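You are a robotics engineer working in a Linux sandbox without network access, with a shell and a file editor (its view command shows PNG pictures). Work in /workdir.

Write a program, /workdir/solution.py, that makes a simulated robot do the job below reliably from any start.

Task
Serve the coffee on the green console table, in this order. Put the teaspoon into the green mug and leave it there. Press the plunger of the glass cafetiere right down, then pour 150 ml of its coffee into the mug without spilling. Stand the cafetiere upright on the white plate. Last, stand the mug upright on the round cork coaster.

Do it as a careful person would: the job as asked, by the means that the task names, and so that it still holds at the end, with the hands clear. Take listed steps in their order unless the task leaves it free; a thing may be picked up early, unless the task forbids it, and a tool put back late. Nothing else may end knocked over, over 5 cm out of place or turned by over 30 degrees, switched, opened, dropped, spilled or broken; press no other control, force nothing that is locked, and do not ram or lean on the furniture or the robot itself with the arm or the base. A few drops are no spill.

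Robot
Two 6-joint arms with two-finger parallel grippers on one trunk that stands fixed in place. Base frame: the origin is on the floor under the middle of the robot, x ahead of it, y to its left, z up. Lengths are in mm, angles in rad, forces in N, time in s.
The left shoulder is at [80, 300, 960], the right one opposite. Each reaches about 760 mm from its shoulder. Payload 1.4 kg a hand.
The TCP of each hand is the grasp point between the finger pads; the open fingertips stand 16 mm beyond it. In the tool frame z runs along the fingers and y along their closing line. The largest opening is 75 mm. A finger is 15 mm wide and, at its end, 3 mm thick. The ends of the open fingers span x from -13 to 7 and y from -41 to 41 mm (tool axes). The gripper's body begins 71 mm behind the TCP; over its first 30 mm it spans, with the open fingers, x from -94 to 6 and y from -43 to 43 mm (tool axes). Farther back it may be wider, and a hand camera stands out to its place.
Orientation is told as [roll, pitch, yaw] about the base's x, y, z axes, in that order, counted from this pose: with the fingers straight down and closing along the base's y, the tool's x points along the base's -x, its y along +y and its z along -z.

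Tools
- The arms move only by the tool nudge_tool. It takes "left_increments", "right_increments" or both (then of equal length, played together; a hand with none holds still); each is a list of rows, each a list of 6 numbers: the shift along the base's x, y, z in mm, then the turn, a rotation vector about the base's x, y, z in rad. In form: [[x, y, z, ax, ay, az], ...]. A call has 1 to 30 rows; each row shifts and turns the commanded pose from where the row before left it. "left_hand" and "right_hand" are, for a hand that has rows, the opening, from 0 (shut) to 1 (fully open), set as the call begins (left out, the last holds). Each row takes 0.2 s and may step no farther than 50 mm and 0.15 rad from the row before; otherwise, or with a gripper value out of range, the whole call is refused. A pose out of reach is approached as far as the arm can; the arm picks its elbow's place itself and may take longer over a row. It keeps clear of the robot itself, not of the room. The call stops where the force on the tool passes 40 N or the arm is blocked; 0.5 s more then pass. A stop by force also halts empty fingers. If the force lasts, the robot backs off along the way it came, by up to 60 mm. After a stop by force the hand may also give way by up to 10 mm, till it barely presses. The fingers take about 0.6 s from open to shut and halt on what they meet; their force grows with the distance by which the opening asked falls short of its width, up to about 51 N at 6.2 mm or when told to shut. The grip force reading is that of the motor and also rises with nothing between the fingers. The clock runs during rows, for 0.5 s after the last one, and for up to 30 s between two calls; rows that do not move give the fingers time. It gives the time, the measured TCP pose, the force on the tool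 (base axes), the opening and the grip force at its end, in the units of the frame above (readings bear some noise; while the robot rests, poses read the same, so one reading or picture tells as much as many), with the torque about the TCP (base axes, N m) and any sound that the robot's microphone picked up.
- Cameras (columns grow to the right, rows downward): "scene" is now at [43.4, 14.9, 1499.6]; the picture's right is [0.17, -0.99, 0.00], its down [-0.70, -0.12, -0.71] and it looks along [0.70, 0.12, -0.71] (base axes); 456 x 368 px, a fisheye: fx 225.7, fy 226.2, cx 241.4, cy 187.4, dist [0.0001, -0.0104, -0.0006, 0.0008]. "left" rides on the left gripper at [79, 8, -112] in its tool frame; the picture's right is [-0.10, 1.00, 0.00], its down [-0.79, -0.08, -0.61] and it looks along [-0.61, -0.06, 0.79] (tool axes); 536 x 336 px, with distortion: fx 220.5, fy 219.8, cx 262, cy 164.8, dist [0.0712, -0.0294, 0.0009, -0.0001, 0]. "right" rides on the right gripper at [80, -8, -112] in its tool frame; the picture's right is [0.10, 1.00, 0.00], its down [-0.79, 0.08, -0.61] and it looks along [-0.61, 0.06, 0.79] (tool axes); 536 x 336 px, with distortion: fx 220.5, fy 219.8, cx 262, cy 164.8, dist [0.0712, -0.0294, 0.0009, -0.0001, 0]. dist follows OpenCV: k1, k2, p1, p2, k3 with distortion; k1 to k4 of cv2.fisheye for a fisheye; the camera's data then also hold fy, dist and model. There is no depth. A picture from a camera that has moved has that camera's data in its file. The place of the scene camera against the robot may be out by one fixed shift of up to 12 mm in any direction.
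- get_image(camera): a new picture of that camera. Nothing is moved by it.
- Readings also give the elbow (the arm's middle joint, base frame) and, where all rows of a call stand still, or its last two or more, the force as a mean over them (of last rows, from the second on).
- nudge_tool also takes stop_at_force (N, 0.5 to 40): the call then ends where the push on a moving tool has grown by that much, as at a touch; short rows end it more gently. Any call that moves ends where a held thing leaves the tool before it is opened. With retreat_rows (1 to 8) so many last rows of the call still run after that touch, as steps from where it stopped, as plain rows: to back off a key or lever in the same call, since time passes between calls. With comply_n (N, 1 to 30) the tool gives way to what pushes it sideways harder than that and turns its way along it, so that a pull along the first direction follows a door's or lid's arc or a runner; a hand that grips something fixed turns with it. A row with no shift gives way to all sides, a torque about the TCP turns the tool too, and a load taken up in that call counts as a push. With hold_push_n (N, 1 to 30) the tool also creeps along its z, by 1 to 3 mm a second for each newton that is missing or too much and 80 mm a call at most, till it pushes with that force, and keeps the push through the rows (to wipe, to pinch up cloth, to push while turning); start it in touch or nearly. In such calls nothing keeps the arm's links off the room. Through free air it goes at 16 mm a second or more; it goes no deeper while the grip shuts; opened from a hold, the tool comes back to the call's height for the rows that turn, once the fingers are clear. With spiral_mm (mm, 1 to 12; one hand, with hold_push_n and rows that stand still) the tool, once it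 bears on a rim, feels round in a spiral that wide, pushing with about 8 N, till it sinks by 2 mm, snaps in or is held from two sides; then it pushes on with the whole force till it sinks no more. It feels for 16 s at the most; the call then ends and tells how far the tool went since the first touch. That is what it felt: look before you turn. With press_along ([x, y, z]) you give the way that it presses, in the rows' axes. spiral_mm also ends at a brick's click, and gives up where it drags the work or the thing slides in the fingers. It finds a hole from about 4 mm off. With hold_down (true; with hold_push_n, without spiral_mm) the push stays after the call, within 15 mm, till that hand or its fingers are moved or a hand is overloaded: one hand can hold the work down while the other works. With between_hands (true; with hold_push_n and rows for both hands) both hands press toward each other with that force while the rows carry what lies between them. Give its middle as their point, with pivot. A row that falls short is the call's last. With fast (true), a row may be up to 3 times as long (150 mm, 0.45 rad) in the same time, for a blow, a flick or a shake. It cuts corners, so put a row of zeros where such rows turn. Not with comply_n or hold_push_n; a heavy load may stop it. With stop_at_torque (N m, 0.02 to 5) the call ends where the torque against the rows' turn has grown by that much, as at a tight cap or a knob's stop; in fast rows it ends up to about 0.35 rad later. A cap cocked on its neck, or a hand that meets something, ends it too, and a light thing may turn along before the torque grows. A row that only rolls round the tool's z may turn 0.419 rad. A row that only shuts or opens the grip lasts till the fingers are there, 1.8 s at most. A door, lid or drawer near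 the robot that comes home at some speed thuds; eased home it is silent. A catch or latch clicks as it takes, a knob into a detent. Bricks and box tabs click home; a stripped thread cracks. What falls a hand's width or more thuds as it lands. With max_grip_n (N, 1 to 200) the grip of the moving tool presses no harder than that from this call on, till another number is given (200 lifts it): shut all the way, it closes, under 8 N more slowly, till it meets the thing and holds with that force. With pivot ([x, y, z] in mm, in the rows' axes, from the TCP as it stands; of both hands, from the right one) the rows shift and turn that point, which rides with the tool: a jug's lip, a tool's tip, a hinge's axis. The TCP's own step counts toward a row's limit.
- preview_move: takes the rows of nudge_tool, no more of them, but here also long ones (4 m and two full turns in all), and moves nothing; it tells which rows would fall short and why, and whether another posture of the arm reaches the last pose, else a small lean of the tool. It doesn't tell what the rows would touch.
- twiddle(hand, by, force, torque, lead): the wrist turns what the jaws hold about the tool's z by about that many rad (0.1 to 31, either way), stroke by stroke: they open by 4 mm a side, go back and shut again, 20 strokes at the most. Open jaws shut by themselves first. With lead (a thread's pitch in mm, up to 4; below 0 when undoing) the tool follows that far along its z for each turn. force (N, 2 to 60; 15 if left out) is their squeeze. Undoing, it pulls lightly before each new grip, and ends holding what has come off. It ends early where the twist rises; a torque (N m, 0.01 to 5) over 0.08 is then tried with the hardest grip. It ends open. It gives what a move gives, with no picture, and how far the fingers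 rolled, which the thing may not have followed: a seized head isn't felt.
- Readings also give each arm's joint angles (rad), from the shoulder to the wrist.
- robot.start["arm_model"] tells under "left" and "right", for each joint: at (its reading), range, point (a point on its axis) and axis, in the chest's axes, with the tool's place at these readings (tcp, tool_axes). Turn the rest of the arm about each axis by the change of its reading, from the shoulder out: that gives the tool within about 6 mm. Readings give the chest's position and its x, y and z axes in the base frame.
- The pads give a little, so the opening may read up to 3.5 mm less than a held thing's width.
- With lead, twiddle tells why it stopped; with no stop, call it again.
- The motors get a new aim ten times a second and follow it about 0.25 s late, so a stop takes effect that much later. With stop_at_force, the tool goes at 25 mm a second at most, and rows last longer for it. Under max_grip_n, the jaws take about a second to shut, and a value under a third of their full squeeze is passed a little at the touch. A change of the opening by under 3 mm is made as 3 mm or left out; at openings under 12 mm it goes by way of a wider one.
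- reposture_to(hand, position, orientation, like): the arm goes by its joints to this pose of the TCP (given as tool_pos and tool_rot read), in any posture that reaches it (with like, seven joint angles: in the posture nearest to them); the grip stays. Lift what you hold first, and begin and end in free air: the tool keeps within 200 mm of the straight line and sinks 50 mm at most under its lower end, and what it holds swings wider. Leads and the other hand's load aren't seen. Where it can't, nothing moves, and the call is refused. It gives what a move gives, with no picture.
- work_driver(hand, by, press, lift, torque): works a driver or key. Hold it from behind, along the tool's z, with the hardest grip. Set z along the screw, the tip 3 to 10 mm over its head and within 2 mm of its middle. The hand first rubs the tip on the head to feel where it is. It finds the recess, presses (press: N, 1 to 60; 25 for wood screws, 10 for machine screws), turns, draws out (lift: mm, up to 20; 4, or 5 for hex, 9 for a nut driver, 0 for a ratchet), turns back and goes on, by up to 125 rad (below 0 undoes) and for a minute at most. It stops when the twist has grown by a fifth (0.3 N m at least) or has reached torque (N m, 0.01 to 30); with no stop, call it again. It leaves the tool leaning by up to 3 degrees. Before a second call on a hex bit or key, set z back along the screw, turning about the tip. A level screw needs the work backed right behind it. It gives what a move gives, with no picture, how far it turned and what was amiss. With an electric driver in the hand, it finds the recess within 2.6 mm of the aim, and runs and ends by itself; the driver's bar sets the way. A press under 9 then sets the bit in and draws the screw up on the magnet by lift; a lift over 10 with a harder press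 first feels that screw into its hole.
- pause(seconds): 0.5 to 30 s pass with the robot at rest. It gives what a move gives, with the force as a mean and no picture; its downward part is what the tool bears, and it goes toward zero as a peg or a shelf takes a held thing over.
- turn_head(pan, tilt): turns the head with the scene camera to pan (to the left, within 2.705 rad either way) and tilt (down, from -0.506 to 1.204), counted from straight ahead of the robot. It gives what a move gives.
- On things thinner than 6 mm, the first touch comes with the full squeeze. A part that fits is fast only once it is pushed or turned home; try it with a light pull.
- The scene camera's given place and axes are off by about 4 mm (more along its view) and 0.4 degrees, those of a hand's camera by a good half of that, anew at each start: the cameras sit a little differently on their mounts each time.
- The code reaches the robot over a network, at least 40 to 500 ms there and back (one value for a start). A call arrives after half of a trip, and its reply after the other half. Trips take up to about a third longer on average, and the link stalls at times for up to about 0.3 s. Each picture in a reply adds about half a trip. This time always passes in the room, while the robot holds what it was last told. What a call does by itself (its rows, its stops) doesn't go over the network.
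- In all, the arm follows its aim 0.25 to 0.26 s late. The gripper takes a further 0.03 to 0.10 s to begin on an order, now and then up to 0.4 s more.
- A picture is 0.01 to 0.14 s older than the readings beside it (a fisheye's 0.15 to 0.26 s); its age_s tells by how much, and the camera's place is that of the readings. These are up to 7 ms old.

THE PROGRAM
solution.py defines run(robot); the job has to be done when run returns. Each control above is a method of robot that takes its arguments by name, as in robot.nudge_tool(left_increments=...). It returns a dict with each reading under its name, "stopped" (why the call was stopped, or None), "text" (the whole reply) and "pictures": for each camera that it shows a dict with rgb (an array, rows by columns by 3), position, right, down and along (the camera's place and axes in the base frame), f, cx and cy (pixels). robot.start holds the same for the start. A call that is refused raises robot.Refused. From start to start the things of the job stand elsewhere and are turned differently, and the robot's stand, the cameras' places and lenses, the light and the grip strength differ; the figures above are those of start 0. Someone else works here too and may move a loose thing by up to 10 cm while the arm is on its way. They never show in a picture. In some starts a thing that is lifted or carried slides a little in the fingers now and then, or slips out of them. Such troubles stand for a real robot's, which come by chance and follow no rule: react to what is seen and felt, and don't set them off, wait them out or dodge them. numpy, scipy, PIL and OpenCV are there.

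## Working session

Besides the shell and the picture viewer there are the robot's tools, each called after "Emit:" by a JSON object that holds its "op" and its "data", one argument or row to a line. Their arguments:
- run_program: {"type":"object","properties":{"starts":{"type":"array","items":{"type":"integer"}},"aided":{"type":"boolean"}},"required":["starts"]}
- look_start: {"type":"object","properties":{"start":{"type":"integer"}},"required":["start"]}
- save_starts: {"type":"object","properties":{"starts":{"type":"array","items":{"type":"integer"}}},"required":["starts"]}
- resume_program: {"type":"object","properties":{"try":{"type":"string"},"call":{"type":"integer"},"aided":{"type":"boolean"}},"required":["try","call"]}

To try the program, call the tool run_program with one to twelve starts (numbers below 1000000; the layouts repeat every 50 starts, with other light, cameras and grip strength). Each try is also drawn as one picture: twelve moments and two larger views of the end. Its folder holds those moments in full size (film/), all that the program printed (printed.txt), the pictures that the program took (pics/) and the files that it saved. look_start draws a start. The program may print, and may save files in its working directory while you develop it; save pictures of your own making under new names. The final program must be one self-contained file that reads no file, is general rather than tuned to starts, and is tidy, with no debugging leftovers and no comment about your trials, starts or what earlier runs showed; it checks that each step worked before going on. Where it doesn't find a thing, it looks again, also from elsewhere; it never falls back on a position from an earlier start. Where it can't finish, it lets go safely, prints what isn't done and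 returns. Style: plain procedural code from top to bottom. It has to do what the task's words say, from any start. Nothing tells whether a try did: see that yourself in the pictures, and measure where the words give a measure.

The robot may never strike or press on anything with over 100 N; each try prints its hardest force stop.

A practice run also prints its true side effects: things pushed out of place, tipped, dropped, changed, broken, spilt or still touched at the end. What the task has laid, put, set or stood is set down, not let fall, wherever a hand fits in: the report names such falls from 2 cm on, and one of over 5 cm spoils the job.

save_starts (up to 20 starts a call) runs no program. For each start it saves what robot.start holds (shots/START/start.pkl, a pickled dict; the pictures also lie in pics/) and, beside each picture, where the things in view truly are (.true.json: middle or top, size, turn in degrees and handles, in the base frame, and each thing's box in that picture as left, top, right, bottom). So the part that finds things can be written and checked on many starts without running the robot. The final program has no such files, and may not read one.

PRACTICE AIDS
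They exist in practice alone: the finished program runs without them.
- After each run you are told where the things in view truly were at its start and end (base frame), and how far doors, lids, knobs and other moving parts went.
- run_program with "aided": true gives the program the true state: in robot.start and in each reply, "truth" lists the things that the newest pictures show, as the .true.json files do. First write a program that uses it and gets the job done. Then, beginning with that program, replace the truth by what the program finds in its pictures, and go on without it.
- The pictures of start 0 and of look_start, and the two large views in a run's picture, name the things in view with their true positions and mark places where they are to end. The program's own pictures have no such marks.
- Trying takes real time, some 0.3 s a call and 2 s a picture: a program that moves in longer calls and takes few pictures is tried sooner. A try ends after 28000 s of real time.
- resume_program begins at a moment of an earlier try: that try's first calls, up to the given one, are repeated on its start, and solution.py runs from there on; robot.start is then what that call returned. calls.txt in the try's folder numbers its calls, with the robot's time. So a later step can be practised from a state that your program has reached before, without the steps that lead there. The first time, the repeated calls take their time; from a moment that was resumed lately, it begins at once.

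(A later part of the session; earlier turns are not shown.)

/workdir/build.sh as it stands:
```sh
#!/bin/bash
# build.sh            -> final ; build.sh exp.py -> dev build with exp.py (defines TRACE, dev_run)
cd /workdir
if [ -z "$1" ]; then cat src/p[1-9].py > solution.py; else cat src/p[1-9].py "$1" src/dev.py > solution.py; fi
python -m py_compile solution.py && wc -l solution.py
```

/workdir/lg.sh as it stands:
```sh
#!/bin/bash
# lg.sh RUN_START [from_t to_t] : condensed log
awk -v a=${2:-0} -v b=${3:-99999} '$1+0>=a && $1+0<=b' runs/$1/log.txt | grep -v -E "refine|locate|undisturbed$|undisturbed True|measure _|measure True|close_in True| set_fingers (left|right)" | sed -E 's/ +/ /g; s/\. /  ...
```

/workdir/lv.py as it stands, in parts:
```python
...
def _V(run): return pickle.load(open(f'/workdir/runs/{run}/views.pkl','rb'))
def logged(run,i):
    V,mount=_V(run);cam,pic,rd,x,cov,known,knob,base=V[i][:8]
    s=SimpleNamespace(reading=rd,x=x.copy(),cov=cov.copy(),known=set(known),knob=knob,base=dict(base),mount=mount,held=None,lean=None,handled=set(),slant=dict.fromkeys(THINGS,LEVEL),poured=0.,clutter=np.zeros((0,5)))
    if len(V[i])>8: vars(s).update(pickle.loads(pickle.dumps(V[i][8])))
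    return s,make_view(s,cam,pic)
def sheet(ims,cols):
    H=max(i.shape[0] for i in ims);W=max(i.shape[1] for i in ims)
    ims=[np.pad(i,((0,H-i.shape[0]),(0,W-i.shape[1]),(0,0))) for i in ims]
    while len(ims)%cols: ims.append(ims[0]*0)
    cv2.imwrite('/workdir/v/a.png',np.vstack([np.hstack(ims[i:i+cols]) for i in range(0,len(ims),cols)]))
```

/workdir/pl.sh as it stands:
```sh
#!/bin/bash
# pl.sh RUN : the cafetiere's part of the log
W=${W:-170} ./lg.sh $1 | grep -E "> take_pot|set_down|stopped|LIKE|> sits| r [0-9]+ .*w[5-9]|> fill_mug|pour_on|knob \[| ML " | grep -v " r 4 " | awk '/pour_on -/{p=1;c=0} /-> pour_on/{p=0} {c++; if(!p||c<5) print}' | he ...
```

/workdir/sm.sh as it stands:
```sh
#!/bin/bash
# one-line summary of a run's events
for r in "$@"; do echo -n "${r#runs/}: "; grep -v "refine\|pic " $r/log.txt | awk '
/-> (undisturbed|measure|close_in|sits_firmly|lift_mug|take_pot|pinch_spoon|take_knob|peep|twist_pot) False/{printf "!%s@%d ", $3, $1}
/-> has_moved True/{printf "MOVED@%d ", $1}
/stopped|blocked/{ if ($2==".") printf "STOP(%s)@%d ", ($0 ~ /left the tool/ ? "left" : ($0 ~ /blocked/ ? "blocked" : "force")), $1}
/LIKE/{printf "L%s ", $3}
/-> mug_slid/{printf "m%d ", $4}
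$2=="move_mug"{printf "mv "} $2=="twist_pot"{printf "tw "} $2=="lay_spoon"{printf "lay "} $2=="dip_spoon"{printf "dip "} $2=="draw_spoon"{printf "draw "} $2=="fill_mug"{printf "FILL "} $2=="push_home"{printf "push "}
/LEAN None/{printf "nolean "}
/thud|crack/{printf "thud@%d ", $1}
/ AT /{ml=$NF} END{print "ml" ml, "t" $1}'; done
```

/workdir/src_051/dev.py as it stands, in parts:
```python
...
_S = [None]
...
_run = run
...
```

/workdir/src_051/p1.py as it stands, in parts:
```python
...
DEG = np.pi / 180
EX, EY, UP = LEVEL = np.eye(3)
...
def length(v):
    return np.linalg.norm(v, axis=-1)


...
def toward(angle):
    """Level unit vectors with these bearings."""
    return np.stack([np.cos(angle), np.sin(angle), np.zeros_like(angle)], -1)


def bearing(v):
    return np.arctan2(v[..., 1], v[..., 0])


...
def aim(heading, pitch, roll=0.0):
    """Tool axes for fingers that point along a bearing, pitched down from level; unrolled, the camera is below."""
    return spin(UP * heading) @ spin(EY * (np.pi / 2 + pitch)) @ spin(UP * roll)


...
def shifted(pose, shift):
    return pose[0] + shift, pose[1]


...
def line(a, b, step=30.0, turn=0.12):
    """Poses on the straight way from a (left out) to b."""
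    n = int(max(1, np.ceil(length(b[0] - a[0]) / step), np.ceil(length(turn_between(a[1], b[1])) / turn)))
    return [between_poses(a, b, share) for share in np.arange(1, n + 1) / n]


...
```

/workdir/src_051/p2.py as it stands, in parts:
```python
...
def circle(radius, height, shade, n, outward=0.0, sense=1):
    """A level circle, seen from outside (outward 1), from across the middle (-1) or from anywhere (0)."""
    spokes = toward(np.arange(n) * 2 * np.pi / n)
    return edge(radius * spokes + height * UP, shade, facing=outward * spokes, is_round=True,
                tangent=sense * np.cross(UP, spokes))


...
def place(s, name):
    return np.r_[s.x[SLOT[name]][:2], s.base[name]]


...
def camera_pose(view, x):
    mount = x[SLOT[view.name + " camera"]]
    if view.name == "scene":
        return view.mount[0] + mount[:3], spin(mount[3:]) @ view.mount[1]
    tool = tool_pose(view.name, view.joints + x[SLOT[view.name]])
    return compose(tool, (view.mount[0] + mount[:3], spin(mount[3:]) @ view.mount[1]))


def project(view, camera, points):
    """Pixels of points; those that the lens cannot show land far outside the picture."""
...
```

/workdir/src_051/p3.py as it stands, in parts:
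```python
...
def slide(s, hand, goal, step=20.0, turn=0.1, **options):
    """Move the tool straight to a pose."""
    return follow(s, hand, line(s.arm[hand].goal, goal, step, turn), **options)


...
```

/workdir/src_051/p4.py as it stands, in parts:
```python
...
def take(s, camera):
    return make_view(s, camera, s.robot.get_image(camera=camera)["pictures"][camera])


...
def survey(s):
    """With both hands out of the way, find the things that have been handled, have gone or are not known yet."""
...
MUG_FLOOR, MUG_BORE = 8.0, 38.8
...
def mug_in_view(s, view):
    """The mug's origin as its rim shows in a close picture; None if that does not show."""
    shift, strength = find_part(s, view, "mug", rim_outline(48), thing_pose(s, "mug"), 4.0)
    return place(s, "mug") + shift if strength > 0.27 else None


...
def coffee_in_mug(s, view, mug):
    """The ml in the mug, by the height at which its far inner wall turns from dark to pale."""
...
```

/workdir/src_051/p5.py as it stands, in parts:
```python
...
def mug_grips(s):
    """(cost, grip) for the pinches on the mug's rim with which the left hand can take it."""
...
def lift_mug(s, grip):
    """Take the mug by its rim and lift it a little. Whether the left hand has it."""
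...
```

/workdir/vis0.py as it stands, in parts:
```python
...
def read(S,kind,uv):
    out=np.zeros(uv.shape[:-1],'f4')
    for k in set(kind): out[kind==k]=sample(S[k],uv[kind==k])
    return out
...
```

```bash
cd /workdir && ./pl.sh 051_start156 2>&1 | cut -c1-150 | tail -70
```

```text
 68.5 ML 0 
 96.4  l 5 <[534 -68 1123] h-38 p2 r-0> err [0.5 -2 3.2] [-0.8 -0.7 0] lag 0 F [0.1,0.7,0.9] gap 24.7 53.1 w-7.0 stopped in row 5 (left hand): the arm
 163.2 -> take_pot True
 170.2 ML 0 tilt 1.6
 175.7  r 19 <[468 -140 1010] h-34 p18 r2> err [-1.2 -0 -2.5] [-0.2 0.3 -0] lag 69 F [1.0,-2.1,-10.2] gap 11.3 53.2 w8.7 
 175.7 LIKE 0.69 [2 12]
 175.7 -> sits_firmly True
 178.7  r 10 <[507 -121 1089] h-28 p13 r-44> err [-0.5 -0.5 -2.2] [-0.3 0.5 0.2] lag 56 F [-6.3,-6.3,-11.8] gap 11.3 53.4 w8.7 
 178.7 pour_on -1.83 0.79
 178.7 ML 0 tilt 45.4
 178.7 part knob [4.7 -2.5 -3.5] 0.48
 178.7 part knob [2.5 -0.8 -2.2] 0.49
 227.1 -> pour_on 1.19
 232.1 ML 161 tilt 54.2
 232.1 part knob [1.4 1.6 -2.3] 0.68
 232.1 part knob [0.9 1.9 -2] 0.68
 232.1 -> fill_mug 0.95
 235.7  r 12 <[468 -140 1010] h-34 p18 r2> err [-1.3 -2.4 -2.3] [-0.1 0.6 -0.4] lag 48 F [0.3,-1.3,-5.5] gap 11.3 52.8 w7.1 
 235.7 LIKE 0.92 [0 0]
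 235.7 -> sits_firmly True
 238.9  r 6 <[535 -211 1026] h10 p18 r2> err [-1 -2.6 -5] [-0.5 0.6 -0] lag 86 F [-5.1,0.3,-11.7] gap 11.3 52.5 w7.1 
 238.9 LIKE 0.84 [-1 0]
 238.9 -> sits_firmly True
 241.1  r 3 <[572 -226 1026] h36 p18 r2> err [-1.2 -2.2 -4.7] [-0.1 0.6 -0.1] lag 56 F [-9.5,1.3,-9.7] gap 11.3 53.1 w7.1 
 241.1 LIKE 0.77 [0 1]
 241.1 -> sits_firmly True
 242.9  r 3 <[585 -264 1026] h51 p18 r2> err [-0.2 -5.5 -2.3] [-0.3 0.2 -0.6] lag 41 F [-1.3,1.7,-7.1] gap 11.3 52.9 w7.1 
 242.9 LIKE 0.76 [0 0]
 242.9 -> sits_firmly True
 244.2  r 2 <[583 -316 1026] h51 p18 r2> err [-0 -5.4 -2.9] [-0.7 0.2 -0.7] lag 40 F [-8.0,5.3,-11.2] gap 11.3 53.3 w7.1 
 244.2 LIKE 0.90 [0 0]
 244.2 -> sits_firmly True
 245.7  r 1 <[582 -342 1026] h51 p18 r2> err [-1.3 -4.4 -3.9] [-0.5 0.3 -0.4] lag 40 F [-9.6,5.9,-10.6] gap 11.3 52.9 w7.1 
 245.7 LIKE 0.91 [0 1]
 245.7 -> sits_firmly True
 246.8  r 1 <[582 -342 1026] h51 p18 r2> err [0.2 -1.5 -1.3] [-0 0.2 -0.2] lag 43 F [-10.2,4.4,-10.2] gap 11.3 53.7 w7.6 
 246.8 set_down right [502.2 -289.8 -0.7]
 294.7 -> sits_firmly True
 299.4 set_down left [577.5 220.2 -0.1]
```

```bash
cd /workdir && cat > src/x6.py <<'EOF'

TRACE = 'sits_firmly mug_slid'
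def dev_run(robot):
    _run(robot)
    s = _S[0]; print('read %.0f' % s.poured)
    survey(s)
    grip = mug_grips(s)[0][1]
    for _ in range(3):
        if lift_mug(s, grip): break
        survey(s); grip = mug_grips(s)[0][1]
    g = s.arm['left'].goal
    slide(s, 'left', shifted(g, 120 * UP))
    goal = np.array([470., 300, 1150]), aim(0, 20 * DEG)
    slide(s, 'left', goal)
    side = np.sign(grip[0] @ grip[1][:, 1])
    slide(s, 'left', (goal[0], aim(0, -10 * DEG, -side * 112 * DEG)))
    robot.pause(seconds=15)
    take(s, 'left'); take(s, 'scene')
EOF
./build.sh src/x6.py
```

```text
2030 solution.py
```

Emit:
{"op": "run_program", "data": {
  "starts": [150,151,152,153,154,155]
}}

```text
start 150: the program ran to its end; ended at 398 s after 210 calls; force stops 0; side effects: green mug tipped; spilled 152 ml or g; green mug is still touched; teaspoon is still touched; something was spilt; picture: runs/052_start150/film.png
truly, at the start (base frame, mm): teaspoon middle [416.0, 47.0, 919.0], turned 84.0 degrees; green mug middle [620.0, 174.0, 962.0], turned -12.0 degrees; cafetiere plunger middle [584.0, -28.0, 1115.0], slid to 0.2 (shut 0.0, open 118.0); cafetiere middle [586.0, -56.0, 996.0], turned -86.0 degrees; side plate middle [484.0, -310.0, 922.0], turned -84.0 degrees; coaster middle [450.0, 291.0, 915.0], turned -129.0 degrees; coaster middle [528.0, -457.0, 790.0], turned -180.0 degrees; right console drawer middle [547.0, -457.0, 808.0], slid to 0.0 (shut 0.0, open 270.0); left console drawer middle [547.0, 176.0, 808.0], slid to 0.0 (shut 0.0, open 270.0); middle console drawer middle [547.0, -140.0, 808.0], slid to 0.0 (shut 0.0, open 270.0); blender dial middle [641.0, -568.0, 986.0], turned to 0.0 degrees (shut 0.0, open 90.0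); colander middle [590.0, 195.0, 604.0], turned -145.0 degrees; mixing bowl middle [590.0, 195.0, 578.0], turned -180.0 degrees
truly, at the end (base frame, mm): teaspoon middle [447.0, 303.0, 1181.0], turned 41.0 degrees; green mug middle [483.0, 298.0, 1225.0], turned -50.0 degrees; cafetiere plunger middle [484.0, -309.0, 1004.0], slid to 118.0 (shut 0.0, open 118.0); cafetiere middle [506.0, -325.0, 1002.0], turned -37.0 degrees; side plate middle [484.0, -310.0, 922.0], turned -84.0 degrees; coaster middle [450.0, 291.0, 915.0], turned -129.0 degrees; cafetiere lid middle [484.0, -309.0, 1100.0], turned -37.0 degrees; right console drawer middle [547.0, -457.0, 808.0], slid to 0.0 (shut 0.0, open 270.0); blender dial middle [641.0, -568.0, 986.0], turned to 0.0 degrees (shut 0.0, open 90.0); left console drawer middle [547.0, 176.0, 808.0], slid to 0.0 (shut 0.0, open 270.0); grey cookbook middle [730.0, -440.0, 1054.0], turned -180.0 degrees; black cookbook middle [732.0, -400.0, 1058.0], turned -180.0 degrees; red cookbook middle [734.0, -360.0, 1051.0], turned -180.0 degrees; white cookbook middle [737.0, -326.0, 1041.0], turned -180.0 degrees
truly, parts that move: cafetiere plunger slides from 0 (shut) to 118 (open) mm: 0.2 at the start, 0.2 to 118 on the way, 118 at the end; right console drawer slides from 0 (shut) to 270 (open) mm: 0 at the start, 0 to 0 on the way, 0 at the end; left console drawer slides from 0 (shut) to 270 (open) mm: 0 at the start, 0 to 0 on the way, 0 at the end; middle console drawer slides from 0 (shut) to 270 (open) mm: 0 at the start, 0 to 0 on the way, 0 at the end; blender dial turns from 0 (shut) to 90 (open) degrees: 0 at the start, 0 to 0 on the way, 0 at the end; blender rotor turns from 0 (shut) to 360 (open) degrees: -0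 at the start, -0 to -0 on the way, -0 at the end
read 150

start 151: the program ran to its end; ended at 371 s after 220 calls; force stops 0; side effects: green mug tipped; spilled 155 ml or g; green mug is still touched; teaspoon is still touched; something was spilt; picture: runs/052_start151/film.png
truly, at the start (base frame, mm): teaspoon middle [443.0, 44.0, 919.0], turned -87.0 degrees; green mug middle [586.0, 8.0, 962.0], turned -5.0 degrees; cafetiere plunger middle [526.0, -127.0, 1115.0], slid to 0.2 (shut 0.0, open 118.0); cafetiere middle [552.0, -136.0, 996.0], turned -19.0 degrees; side plate middle [488.0, -342.0, 922.0], turned -163.0 degrees; coaster middle [537.0, 172.0, 915.0], turned 107.0 degrees; middle console drawer middle [547.0, -190.0, 808.0], slid to 0.0 (shut 0.0, open 270.0); left console drawer middle [547.0, 126.0, 808.0], slid to 0.0 (shut 0.0, open 270.0); tongs middle [592.0, -145.0, 802.0], turned -180.0 degrees; cafetiere lid middle [526.0, -127.0, 1094.0], turned -19.0 degrees; right console drawer middle [547.0, -507.0, 808.0], slid to 0.0 (shut 0.0, open 270.0); colander middle [590.0, 145.0, 604.0], turned -145.0 degrees; mixing bowl middle [590.0, 145.0, 578.0], turned -180.0 degrees
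truly, at the end (base frame, mm): teaspoon middle [471.0, 309.0, 1157.0], turned -69.0 degrees; green mug middle [502.0, 289.0, 1208.0], turned 38.0 degrees; cafetiere plunger middle [490.0, -342.0, 1004.0], slid to 117.7 (shut 0.0, open 118.0); cafetiere middle [510.0, -361.0, 1002.0], turned -43.0 degrees; side plate middle [488.0, -342.0, 922.0], turned -163.0 degrees; coaster middle [537.0, 172.0, 915.0], turned 107.0 degrees; cafetiere lid middle [490.0, -342.0, 1100.0], turned -43.0 degrees; right console drawer middle [547.0, -507.0, 808.0], slid to 0.0 (shut 0.0, open 270.0); left console drawer middle [547.0, 126.0, 808.0], slid to 0.0 (shut 0.0, open 270.0); blender dial middle [641.0, -618.0, 986.0], turned to 0.0 degrees (shut 0.0, open 90.0); black cookbook middle [732.0, -450.0, 1058.0], turned -180.0 degrees; red cookbook middle [734.0, -410.0, 1051.0], turned -180.0 degrees; grey cookbook middle [730.0, -490.0, 1054.0], turned -180.0 degrees; white cookbook middle [737.0, -376.0, 1041.0], turned -180.0 degrees; middle console drawer middle [547.0, -190.0, 808.0], slid to 0.0 (shut 0.0, open 270.0); cream cookbook middle [738.0, -349.0, 1039.0], turned -180.0 degrees
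truly, parts that move: cafetiere plunger slides from 0 (shut) to 118 (open) mm: 0.2 at the start, 0.2 to 118 on the way, 117.7 at the end; middle console drawer slides from 0 (shut) to 270 (open) mm: 0 at the start, 0 to 0 on the way, 0 at the end; left console drawer slides from 0 (shut) to 270 (open) mm: 0 at the start, 0 to 0 on the way, 0 at the end; right console drawer slides from 0 (shut) to 270 (open) mm: 0 at the start, 0 to 0 on the way, 0 at the end; blender dial turns from 0 (shut) to 90 (open) degrees: 0 at the start, 0 to 0 on the way, 0 at the end; blender rotor turns from 0 (shut) to 360 (open) degrees: -0 at the start, -0 to -0 on the way, -0 at the end
read 165

start 152: the program ran to its end; ended at 671 s after 318 calls; force stops 0; side effects: green mug tipped; spilled 153 ml or g; green mug is still touched; teaspoon is still touched; something was spilt; picture: runs/052_start152/film.png
truly, at the start (base frame, mm): teaspoon middle [491.0, -104.0, 919.0], turned 48.0 degrees; green mug middle [565.0, 100.0, 962.0], turned -109.0 degrees; cafetiere plunger middle [629.0, -110.0, 1115.0], slid to 0.2 (shut 0.0, open 118.0); cafetiere middle [640.0, -85.0, 996.0], turned 67.0 degrees; side plate middle [534.0, -325.0, 922.0], turned -169.0 degrees; coaster middle [633.0, 302.0, 915.0], turned 63.0 degrees; middle console drawer middle [597.0, -190.0, 808.0], slid to 0.0 (shut 0.0, open 270.0); left console drawer middle [597.0, 126.0, 808.0], slid to 0.0 (shut 0.0, open 270.0); right console drawer middle [597.0, -507.0, 808.0], slid to 0.0 (shut 0.0, open 270.0); cafetiere lid middle [629.0, -110.0, 1094.0], turned 67.0 degrees
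truly, at the end (base frame, mm): green mug middle [462.0, 261.0, 1215.0], turned -149.0 degrees; cafetiere plunger middle [530.0, -327.0, 1004.0], slid to 118.0 (shut 0.0, open 118.0); cafetiere middle [552.0, -344.0, 1002.0], turned -37.0 degrees; side plate middle [534.0, -325.0, 922.0], turned -169.0 degrees; coaster middle [633.0, 302.0, 915.0], turned 63.0 degrees; cafetiere lid middle [530.0, -327.0, 1100.0], turned -38.0 degrees; left console drawer middle [597.0, 126.0, 808.0], slid to 0.0 (shut 0.0, open 270.0); right console drawer middle [597.0, -507.0, 808.0], slid to 0.0 (shut 0.0, open 270.0)
truly, parts that move: cafetiere plunger slides from 0 (shut) to 118 (open) mm: 0.2 at the start, 0.2 to 118 on the way, 118 at the end; middle console drawer slides from 0 (shut) to 270 (open) mm: 0 at the start, 0 to 0 on the way, 0 at the end; left console drawer slides from 0 (shut) to 270 (open) mm: 0 at the start, 0 to 0 on the way, 0 at the end; right console drawer slides from 0 (shut) to 270 (open) mm: 0 at the start, 0 to 0 on the way, 0 at the end; blender dial turns from 0 (shut) to 90 (open) degrees: 0 at the start, 0 to 0 on the way, 0 at the end; blender rotor turns from 0 (shut) to 360 (open) degrees: -0 at the start, -0 to -0 on the way, -0 at the end
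read 154

start 153: the program ran to its end; ended at 402 s after 226 calls; force stops 0; side effects: green mug tipped; spilled 155 ml or g; green mug is still touched; teaspoon is still touched; something was spilt; picture: runs/052_start153/film.png
truly, at the start (base frame, mm): teaspoon middle [465.0, 107.0, 919.0], turned 92.0 degrees; green mug middle [620.0, 68.0, 962.0], turned -135.0 degrees; cafetiere plunger middle [578.0, -90.0, 1115.0], slid to 0.2 (shut 0.0, open 118.0); cafetiere middle [605.0, -98.0, 996.0], turned -16.0 degrees; side plate middle [560.0, -300.0, 922.0], turned -180.0 degrees; coaster middle [616.0, 339.0, 915.0], turned -7.0 degrees; middle console drawer middle [597.0, -190.0, 808.0], slid to 0.0 (shut 0.0, open 270.0); left console drawer middle [597.0, 126.0, 808.0], slid to 0.0 (shut 0.0, open 270.0); right console drawer middle [597.0, -507.0, 808.0], slid to 0.0 (shut 0.0, open 270.0); cafetiere lid middle [578.0, -90.0, 1094.0], turned -16.0 degrees
truly, at the end (base frame, mm): green mug middle [463.0, 272.0, 1218.0], turned -154.0 degrees; cafetiere plunger middle [562.0, -305.0, 1004.0], slid to 118.0 (shut 0.0, open 118.0); cafetiere middle [584.0, -321.0, 1002.0], turned -37.0 degrees; side plate middle [560.0, -300.0, 922.0], turned 180.0 degrees; coaster middle [616.0, 339.0, 915.0], turned -7.0 degrees; cafetiere lid middle [562.0, -305.0, 1100.0], turned -37.0 degrees; left console drawer middle [597.0, 126.0, 808.0], slid to 0.0 (shut 0.0, open 270.0); right console drawer middle [597.0, -507.0, 808.0], slid to 0.0 (shut 0.0, open 270.0); blender dial middle [691.0, -618.0, 986.0], turned to 0.0 degrees (shut 0.0, open 90.0)
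truly, parts that move: cafetiere plunger slides from 0 (shut) to 118 (open) mm: 0.2 at the start, 0.2 to 118 on the way, 118 at the end; middle console drawer slides from 0 (shut) to 270 (open) mm: 0 at the start, 0 to 0 on the way, 0 at the end; left console drawer slides from 0 (shut) to 270 (open) mm: 0 at the start, 0 to 0 on the way, 0 at the end; right console drawer slides from 0 (shut) to 270 (open) mm: 0 at the start, 0 to 0 on the way, 0 at the end; blender dial turns from 0 (shut) to 90 (open) degrees: 0 at the start, 0 to 0 on the way, 0 at the end
read 157

start 154: the program ran to its end; ended at 448 s after 228 calls; force stops 0; side effects: green mug tipped; spilled 138 ml or g; green mug is still touched; teaspoon is still touched; something was spilt; picture: runs/052_start154/film.png
truly, at the start (base frame, mm): teaspoon middle [462.0, 20.0, 919.0], turned -97.0 degrees; green mug middle [573.0, 134.0, 962.0], turned -97.0 degrees; cafetiere plunger middle [550.0, -14.0, 1115.0], slid to 0.2 (shut 0.0, open 118.0); cafetiere middle [578.0, -17.0, 996.0], turned -5.0 degrees; side plate middle [560.0, -200.0, 922.0], turned -180.0 degrees; coaster middle [592.0, 299.0, 915.0], turned -95.0 degrees; left console drawer middle [597.0, 226.0, 808.0], slid to 0.0 (shut 0.0, open 270.0); right console drawer middle [597.0, -407.0, 808.0], slid to 0.0 (shut 0.0, open 270.0); fork middle [648.0, 227.0, 798.0], turned -180.0 degrees; middle console drawer middle [597.0, -90.0, 808.0], slid to 0.0 (shut 0.0, open 270.0); cafetiere lid middle [550.0, -14.0, 1094.0], turned -5.0 degrees; colander middle [640.0, 245.0, 604.0], turned -145.0 degrees
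truly, at the end (base frame, mm): teaspoon middle [482.0, 306.0, 1141.0], turned 11.0 degrees; green mug middle [533.0, 296.0, 1160.0], turned -36.0 degrees; cafetiere plunger middle [557.0, -201.0, 1004.0], slid to 118.0 (shut 0.0, open 118.0); cafetiere middle [579.0, -218.0, 1002.0], turned -38.0 degrees; side plate middle [560.0, -200.0, 922.0], turned -180.0 degrees; coaster middle [592.0, 299.0, 915.0], turned -95.0 degrees; cafetiere lid middle [557.0, -201.0, 1100.0], turned -38.0 degrees; left console drawer middle [597.0, 226.0, 808.0], slid to 0.0 (shut 0.0, open 270.0); right console drawer middle [597.0, -407.0, 808.0], slid to 0.0 (shut 0.0, open 270.0); blender dial middle [691.0, -518.0, 986.0], turned to 0.0 degrees (shut 0.0, open 90.0); egg middle [785.0, 47.0, 968.0], turned 180.0 degrees; egg rack middle [812.0, 75.0, 933.0], turned -180.0 degrees
truly, parts that move: cafetiere plunger slides from 0 (shut) to 118 (open) mm: 0.2 at the start, 0.2 to 118 on the way, 118 at the end; left console drawer slides from 0 (shut) to 270 (open) mm: 0 at the start, 0 to 0 on the way, 0 at the end; right console drawer slides from 0 (shut) to 270 (open) mm: 0 at the start, 0 to 0 on the way, 0 at the end; middle console drawer slides from 0 (shut) to 270 (open) mm: 0 at the start, 0 to 0 on the way, 0 at the end; blender dial turns from 0 (shut) to 90 (open) degrees: 0 at the start, 0 to 0 on the way, 0 at the end; blender rotor turns from 0 (shut) to 360 (open) degrees: -0 at the start, -0 to -0 on the way, -0 at the end
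read 150

start 155: the program ran to its end; ended at 486 s after 241 calls; force stops 0; side effects: green mug tipped; spilled 163 ml or g; green mug is still touched; teaspoon is still touched; something was spilt; picture: runs/052_start155/film.png
truly, at the start (base frame, mm): teaspoon middle [468.0, 55.0, 919.0], turned 102.0 degrees; green mug middle [652.0, 164.0, 962.0], turned 11.0 degrees; cafetiere plunger middle [565.0, -40.0, 1115.0], slid to 0.2 (shut 0.0, open 118.0); cafetiere middle [592.0, -34.0, 996.0], turned 12.0 degrees; side plate middle [533.0, -320.0, 922.0], turned 110.0 degrees; coaster middle [594.0, 305.0, 915.0], turned -52.0 degrees; left console drawer middle [597.0, 176.0, 808.0], slid to 0.0 (shut 0.0, open 270.0); middle console drawer middle [597.0, -140.0, 808.0], slid to 0.0 (shut 0.0, open 270.0); right console drawer middle [597.0, -457.0, 808.0], slid to 0.0 (shut 0.0, open 270.0); cafetiere lid middle [565.0, -40.0, 1094.0], turned 12.0 degrees
truly, at the end (base frame, mm): teaspoon middle [462.0, 316.0, 1148.0], turned -40.0 degrees; green mug middle [502.0, 297.0, 1210.0], turned 37.0 degrees; cafetiere plunger middle [531.0, -318.0, 1004.0], slid to 118.0 (shut 0.0, open 118.0); cafetiere middle [552.0, -336.0, 1002.0], turned -41.0 degrees; side plate middle [533.0, -320.0, 922.0], turned 110.0 degrees; coaster middle [594.0, 305.0, 915.0], turned -52.0 degrees; cafetiere lid middle [531.0, -318.0, 1100.0], turned -41.0 degrees; left console drawer middle [597.0, 176.0, 808.0], slid to 0.0 (shut 0.0, open 270.0); right console drawer middle [597.0, -457.0, 808.0], slid to 0.0 (shut 0.0, open 270.0); blender dial middle [691.0, -568.0, 986.0], turned to 0.0 degrees (shut 0.0, open 90.0)
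truly, parts that move: cafetiere plunger slides from 0 (shut) to 118 (open) mm: 0.2 at the start, 0.2 to 118 on the way, 118 at the end; left console drawer slides from 0 (shut) to 270 (open) mm: 0 at the start, 0 to 0 on the way, 0 at the end; middle console drawer slides from 0 (shut) to 270 (open) mm: 0 at the start, 0 to 0 on the way, 0 at the end; right console drawer slides from 0 (shut) to 270 (open) mm: 0 at the start, 0 to 0 on the way, 0 at the end; blender dial turns from 0 (shut) to 90 (open) degrees: 0 at the start, 0 to 0 on the way, 0 at the end; blender rotor turns from 0 (shut) to 360 (open) degrees: -0 at the start, -0 to -0 on the way, -0 at the end
read 160
```

```bash
cd /workdir; ./sm.sh runs/052*; for r in 150 151 152 153 154 155; do echo $r $(grep " ML " runs/052_start$r/log.txt | awk '{printf "%s(%s) ", $3, $5}'); done; grep -n "pic .* left" runs/052_start154/log.txt | tail -12
```

```text
052_start150: dip push STOP(blocked)@100 mv m-4 L0.84 FILL L0.97 L0.75 L0.75 L0.80 L0.66 m-3 m-3 ml150 t380.9
052_start151: lay dip push tw L0.75 FILL L0.99 L0.93 L0.87 L0.84 L0.82 L0.82 m0 m-1 ml165 t355.3
052_start152: mv m0 mv m-1 lay dip push STOP(blocked)@261 mv m-1 tw tw tw L0.91 FILL L0.94 L0.85 L0.61 L0.86 L0.76 L0.70 m-1 m-1 ml154 t653.9
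052_start153: dip push mv m-1 tw L0.94 FILL L0.95 L0.92 L0.57 L0.83 L0.75 m-3 m-3 ml157 t385.6
052_start154: dip push mv !measure@122 !close_in@122 !lift_mug@122 mv m0 tw nolean L0.87 FILL L0.95 L0.96 L0.95 L0.75 L0.71 L0.88 m0 m0 STOP(blocked)@431 ml150 t431.0
052_start155: lay dip push mv m-1 tw L0.87 FILL L0.92 L0.52 L0.76 L0.97 L0.90 L0.79 L0.76 m-2 m-3 ml160 t468.8
150 0() 0(1.5) 0(45.3) 0(46.5) 0(48.0) 0(49.0) 0(50.7) 0(51.8) 0(52.5) 0(54.0) 0(55.3) 0(56.8) 0(57.9) 0(59.2) 0(60.0) 0(61.6) 8(63.1) 21(64.1) 60(65.7) 98(66.4) 123(67.1) 128(67.1) 132(66.9) 135(67.4) 141(67.2) 139(67.5) 150(67.6) 150(53.2)
151 0() 0(1.5) 0(45.2) 0(47.0) 0(47.7) 0(49.3) 0(50.8) 0(50.9) 0(53.2) 0(53.8) 0(55.9) 0(56.0) 0(58.5) 0(60.1) 0(60.7) 0(62.0) 0(62.9) 17(63.9) 39(65.3) 61(66.8) 88(67.3) 118(68.1) 122(67.6) 130(68.8) 150(68.8) 165(54.7)
152 0() 0(1.3) 0(44.7) 0(46.8) 0(47.7) 0(49.3) 0(49.8) 0(51.8) 0(52.0) 0(54.3) 0(54.9) 0(56.1) 0(58.2) 0(59.0) 0(60.1) 0(61.8) 3(62.5) 36(64.1) 62(64.9) 92(65.7) 116(67.3) 132(66.7) 131(66.6) 134(66.7) 136(66.9) 142(67.3) 142(66.8) 143(67.4) 146(67.2) 154(53.9)
153 0() 0(0.8) 0(45.3) 0(46.9) 0(47.9) 0(49.1) 0(50.7) 0(51.2) 0(53.3) 0(53.8) 0(56.3) 0(56.3) 0(58.8) 0(59.1) 0(60.9) -4(61.7) 5(63.4) 42(64.6) 72(65.3) 93(67.0) 119(66.3) 131(66.8) 123(67.1) 126(66.6) 130(67.7) 131(67.6) 142(68.0) 160(67.0) 157(53.9)
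154 0() 0(1.5) 0(44.7) 0(47.3) 0(48.5) 0(49.8) 0(50.5) 0(52.5) 0(54.1) 0(55.1) 0(56.2) 0(57.0) 0(58.2) 0(60.2) 0(60.8) 8(63.3) 23(62.8) 64(65.0) 80(65.5) 101(66.2) 112(66.0) 129(67.6) 141(67.2) 150(52.7)
155 0() 0(1.6) 0(46.1) 0(47.2) 0(48.5) 0(50.0) 0(51.3) 0(52.4) 0(52.4) 0(55.2) 0(55.4) 0(56.8) 0(58.4) 0(59.6) 0(62.0) 0(61.8) -2(63.3) 17(64.6) 40(65.8) 73(66.7) 89(67.6) 115(68.4) 125(68.5) 131(68.0) 148(70.1) 160(55.0)
446: 308.5     pic 71 left
486: 325.5       pic 79 left
503: 345.8 pic 82 left
517: 345.8 pic 85 left
538: 362.4       pic 89 left
553: 373.4         pic 90 left
559: 376.5       pic 92 left
564: 376.5         pic 94 left
577: 391.8 pic 96 left
595: 391.8 pic 99 left
613: 412.0     pic 103 left
627: 431.0 pic 104 left
```

View /workdir/runs/052_start154/film.png

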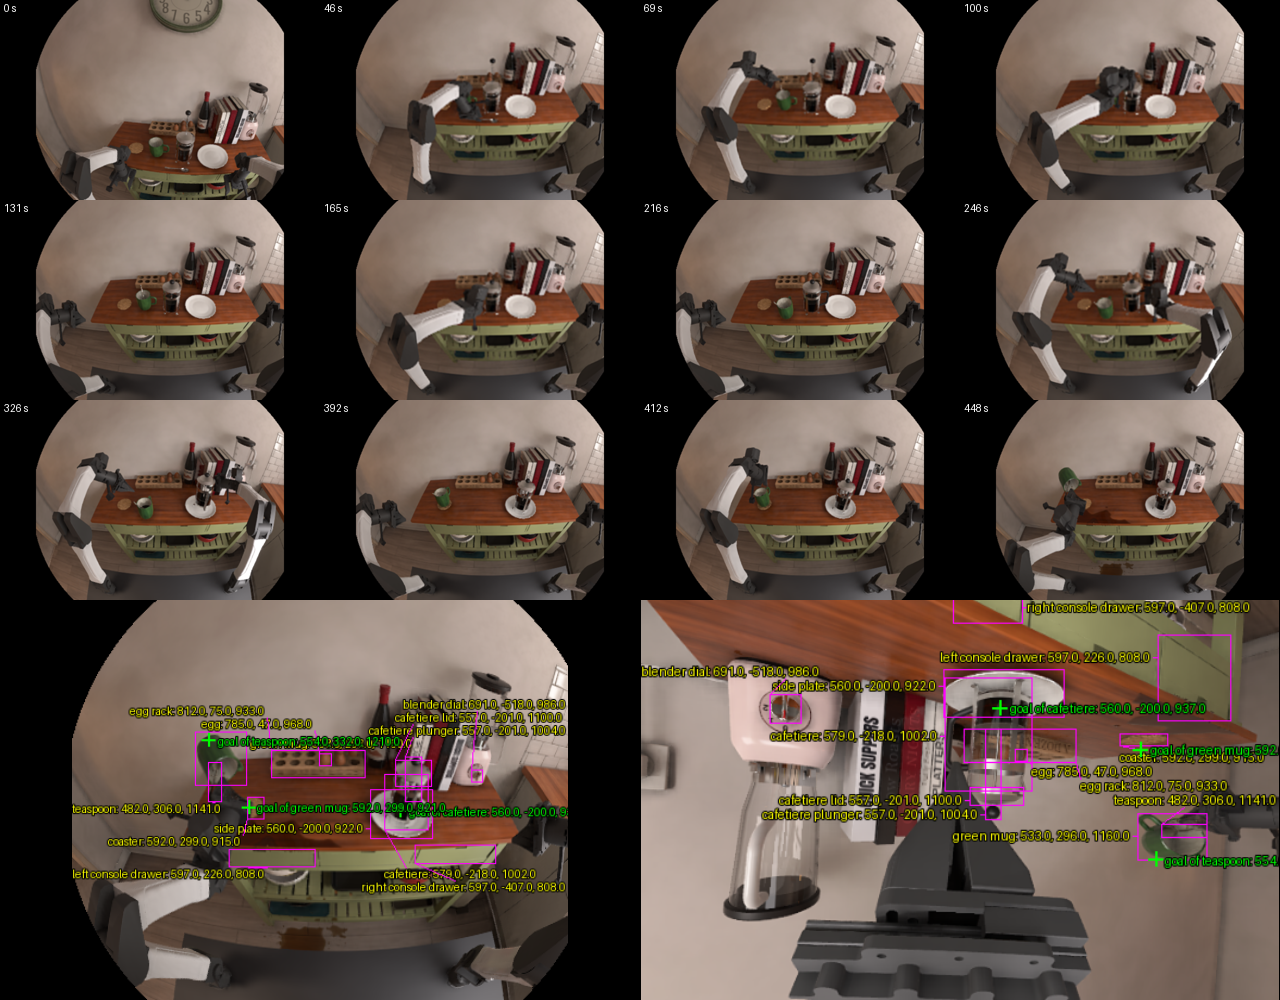

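```bash
cd /workdir && cat lv.py vw.py; for r in 150 151 152 153 154 155; do grep -B8 -- "-> fill_mug" runs/052_start$r/log.txt | grep "pic" | tail -1; done; tail -8 runs/052_start154/log.txt | cut -c1-220
```

```text
# lv.py: all program sources + logged views
import pickle,time,sys,glob,re,functools
for f in('p1','p2','p3','p4','p5','p6'): exec(open(f'/workdir/src/{f}.py').read())
np.set_printoptions(precision=2,suppress=True,linewidth=170)
@functools.lru_cache(2)
def _V(run): return pickle.load(open(f'/workdir/runs/{run}/views.pkl','rb'))
def logged(run,i):
    V,mount=_V(run);cam,pic,rd,x,cov,known,knob,base=V[i][:8]
    s=SimpleNamespace(reading=rd,x=x.copy(),cov=cov.copy(),known=set(known),knob=knob,base=dict(base),mount=mount,held=None,lean=None,handled=set(),slant=dict.fromkeys(THINGS,LEVEL),poured=0.,clutter=np.zeros((0,5)))
    if len(V[i])>8: vars(s).update(pickle.loads(pickle.dumps(V[i][8])))
    return s,make_view(s,cam,pic)
def sheet(ims,cols):
    H=max(i.shape[0] for i in ims);W=max(i.shape[1] for i in ims)
    ims=[np.pad(i,((0,H-i.shape[0]),(0,W-i.shape[1]),(0,0))) for i in ims]
    while len(ims)%cols: ims.append(ims[0]*0)
    cv2.imwrite('/workdir/v/a.png',np.vstack([np.hstack(ims[i:i+cols]) for i in range(0,len(ims),cols)]))
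# vw.py RUN scale cols idx[:names]... : draw logged views (estimate as before the refine; with + after refine)
exec(open('/workdir/dv.py').read())
def logged(run,i):
    V,mount=pickle.load(open(f'/workdir/runs/{run}/views.pkl','rb'))
    cam,pic,rd,x,cov,known,knob,base=V[i][:8]
    s=SimpleNamespace(reading=rd,x=x.copy(),cov=cov.copy(),known=set(known),knob=knob,base=dict(base),mount=mount,held=None,lean=None,handled=set(),poured=0.,clutter=np.zeros((0,5)))
    if len(V[i])>8: vars(s).update(V[i][8])
    return s,make_view(s,cam,pic)
def sheet(ims,cols):
    H=max(i.shape[0] for i in ims);W=max(i.shape[1] for i in ims)
    ims=[np.pad(i,((0,H-i.shape[0]),(0,W-i.shape[1]),(0,0))) for i in ims]
    while len(ims)%cols: ims.append(ims[0]*0)
    cv2.imwrite('/workdir/v/a.png',np.vstack([np.hstack(ims[i:i+cols]) for i in range(0,len(ims),cols)]))
if __name__=='__main__':
    run,sc,cols=sys.argv[1],float(sys.argv[2]),int(sys.argv[3]);ims=[]
    for a in sys.argv[4:]:
        r=run
        if '/' in a: r,a=a.split('/')
        s,v=logged(r,int(a.strip('+-')))
        if '+' in a: refine(s,v,sorted(s.known))
        im=draw(s,v,[] if '-' in a else sorted(s.known),sc);cv2.putText(im,r[-7:]+' '+a,(4,16),0,.5,(0,255,255),1);ims.append(im)
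    sheet(ims,cols)
 256.2     pic 63 left
 253.3     pic 66 left
 534.3     pic 103 left
 276.7     pic 70 left
 308.5     pic 71 left
 336.6     pic 73 left
 420.6   . l 5 <[ 590.  264. 1024.] h6 p47 r8> err [-0.8  0.4 -1.6] [ 0.2  0.5 -0.2] lag 37 F [-12.1, 1.7, -11.6] gap 6.2 57.8 w4.9  
 420.6 -> lift_mug True
 423.0 . l 6 <[ 590.  264. 1144.] h6 p47 r8> err [-25.3   3.2 -78.1] [1.2 9.2 0.2] lag 40 F [-4.7, 0.4, -9.1] gap 6.2 58.1 w4.9  
 425.5 . l 7 <[ 470.  300. 1150.] h0 p20 r0> err [-3.1  0.9  2.1] [0.6 0.5 0.2] lag 50 F [4.0, -0.2, 0.8] gap 5.0 58.0 w4.9  
 431.0 . l 21 <[ 470.  300. 1150.] h-0 p-10 r112> err [  4.7  -0.4 -20.2] [0.3 4.1 0.2] lag 0 F [0.7, 0.3, -0.5] gap 5.0 58.4 w4.9 stopped in row 21 (left hand): the arm was blocked (hand on something outside); the comma
 431.0 pic 104 left
 431.0 pic 105 scene
 431.0 AT coaster [585.2 304.9   2.1] mug [588.3 305.3 -23.1] plate [ 553.6 -198.5   -0.8] pot [ 551.6 -198.7  -36.8] knob 209.0 lean 113 ml 150
```

```bash
cd /workdir && cat > t40.py <<'EOF'
exec(open('lv.py').read())
D=[('052_start150',63,152),('052_start151',66,155),('052_start152',103,153),('052_start153',70,155),('052_start154',71,138),('052_start155',73,163)]
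ims=[]
for run,i,true in D:
    s,v=logged(run,i); cam=camera_pose(v,s.x); mug=mug_in_view(s,v); ml=coffee_in_mug(s,v,mug)
    c=project(v,cam,mug+80*UP).astype(int); K=4;R=52
    im=cv2.copyMakeBorder(v.picture['rgb'][...,::-1],100,100,100,100,0)[c[1]+100-R:c[1]+100+R,c[0]+100-R:c[0]+100+R]
    im=cv2.resize(im,None,fx=K,fy=K,interpolation=cv2.INTER_CUBIC)
    def dots(P,col):
        for p in project(v,cam,P): cv2.circle(im,tuple(((p-c+R+.5)*K).astype(int)),1,col,-1)
    sp=toward(np.arange(0,360,10)*DEG)
    dots(mug+40.2*sp+99*UP,(0,0,255))
    sp=toward(bearing(mug-cam[0])+np.linspace(-45,45,10)*DEG)
    for m,col in((ml,(0,255,255)),(true,(255,0,255))): dots(mug+MUG_BORE*sp+(MUG_FLOOR+m*1000/np.pi/MUG_BORE**2)*UP,col)
    print(run,ml,true,mug-place(s,'mug'),cam[0]-mug)
    ims.append(cv2.rotate(im,cv2.ROTATE_90_CLOCKWISE))
sheet(ims,3)
EOF
OMP_NUM_THREADS=1 python t40.py
```

```text
052_start150 150.48317020533284 152 [ 1.42 -0.31 -0.89] [-126.99   71.34  294.09]
052_start151 165.44323741931268 155 [-0.03  0.33  0.27] [-140.79   80.78  285.8 ]
052_start152 153.89536766069776 153 [ 0.55 -0.7   0.77] [-161.82   58.4   338.33]
052_start153 157.02816896505 155 [ 1.13 -0.93  0.97] [-157.42   57.42  337.96]
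052_start154 149.50399532869122 138 [-0.23  2.02  0.59] [-143.88   78.43  285.51]
052_start155 159.8928832371118 163 [ 0.63 -0.53  0.65] [-159.01   58.41  339.18]
```

View /workdir/v/a.png

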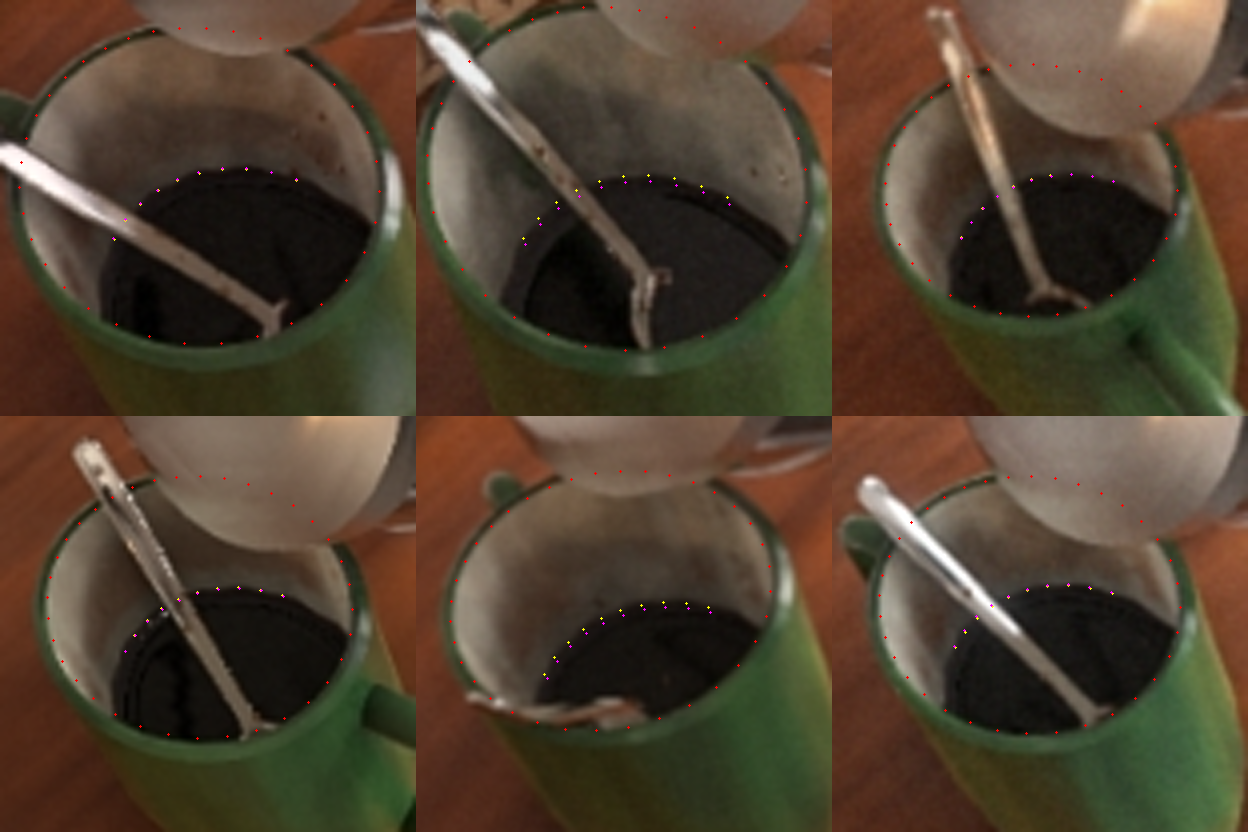

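```bash
cd /workdir && cat > t41.py <<'EOF'
exec(open('lv.py').read())
D=[('052_start150',63,152),('052_start151',66,155),('052_start152',103,153),('052_start153',70,155),('052_start154',71,138),('052_start155',73,163)]
for run,i,true in D:
    V,_=_V(run); s,v=logged(run,i)
    idx=[k for k in range(i+1) if V[k][0]=='left' and length(np.array(V[k][1]['position'])-V[i][1]['position'])<3]
    out=[];M=[]
    for k in idx:
        s1,v1=logged(run,k); s1.x=s.x; s1.base=s.base; s1.known={'mug'}
        m=mug_in_view(s1,v1); M.append(m); out.append(coffee_in_mug(s,v,m))
    M=np.array(M)
    print(run,true,'moved',length(np.array(V[idx[0]][1]['position'])-V[i][1]['position']).round(2),np.round(out).astype(int))
    print('   ',M[0]-place(s,'mug'),M[1]-place(s,'mug'),M[-1]-place(s,'mug'))
EOF
OMP_NUM_THREADS=1 python t41.py
```

```text
052_start150 152 moved 0.88 [153 154 154 155 155 155 155 155 155 155 155 155 156 155 155 155 155 155 157 157 155 154 154 154 150 151 150]
    [0.25 0.49 0.47] [0.33 0.14 0.02] [ 1.42 -0.31 -0.89]
052_start151 155 moved 1.61 [165 166 166 165 165 165 166 166 166 166 166 166 166 166 167 166 166 166 165 164 165 164 165 163 165]
    [-0.15  0.6   0.63] [-0.13  0.46  0.36] [-0.03  0.33  0.27]
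052_start152 153 moved 1.0 [162 162 161 161 161 161 161 161 161 160 163 161 161 161 161 161 163 161 163 163 161 157 157 154 154 153 155 153 154]
    [-0.1   0.41  0.6 ] [0.07 0.15 0.17] [ 0.55 -0.7   0.77]
052_start153 155 moved 1.16 [169 170 170 170 170 170 170 170 170 170 170 171 170 170 169 170 169 166 160 167 165 164 157 159 157 160 162 157]
    [-0.76  0.49  1.6 ] [-0.35  0.18  0.76] [ 1.13 -0.93  0.97]
052_start154 138 moved 0.9 [148 148 148 148 149 148 148 148 148 148 150 150 151 152 151 150 150 151 150 151 151 151 150]
    [-1.57  2.02  2.19] [-1.37  1.27  1.47] [-0.23  2.02  0.59]
052_start155 163 moved 1.3 [164 164 165 164 165 165 165 165 165 165 165 166 165 166 165 165 166 165 166 166 163 160 161 163 160]
    [-0.4   0.63  1.56] [0.14 0.16 0.6 ] [ 0.63 -0.53  0.65]
```

```bash
cd /workdir && cat > t42.py <<'EOF'
exec(open('lv.py').read())
D=[('052_start150',63,152),('052_start151',66,155),('052_start152',103,153),('052_start153',70,155),('052_start154',71,138),('052_start155',73,163)]
ims=[]
for run,i,true in D:
    V,_=_V(run); s,v=logged(run,i)
    idx=[k for k in range(i+1) if V[k][0]=='left' and length(np.array(V[k][1]['position'])-V[i][1]['position'])<3]
    s1,v1=logged(run,idx[1]); s1.x=s.x; s1.base=s.base; s1.known={'mug'}
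    m=mug_in_view(s1,v1)
    im=np.full((330,620,3),255,np.uint8)
    H=np.arange(15,135,.25)
    for vv,col in((v,(0,0,0)),(v1,(0,140,255))):
        cam=camera_pose(vv,s.x)
        sp=toward(bearing(m-cam[0])+np.linspace(-30,30,31)*DEG)
        px=project(vv,cam,m+MUG_BORE*sp+H[:,None,None]*UP)
        g=map_coordinates(np.float32(vv.picture['rgb'][...,0]),[px[...,1],px[...,0]],order=3)
        p=np.median(g,1)
        cv2.polylines(im,[np.int32(np.c_[(H-15)*5+10,320-p*1.7])],False,col,1,cv2.LINE_AA)
    for h,col in((MUG_FLOOR+true*1000/np.pi/MUG_BORE**2,(255,0,255)),(100,(0,160,0))): cv2.line(im,(int((h-15)*5+10),0),(int((h-15)*5+10),330),col,1)
    for h in range(20,135,10): cv2.putText(im,str(h),((h-15)*5+2,328),0,.35,(0,0,0))
    cv2.putText(im,run,(10,15),0,.5,(0,0,0))
    ims.append(im)
sheet(ims,2)
EOF
OMP_NUM_THREADS=1 python t42.py
```

```text
(no output)
```

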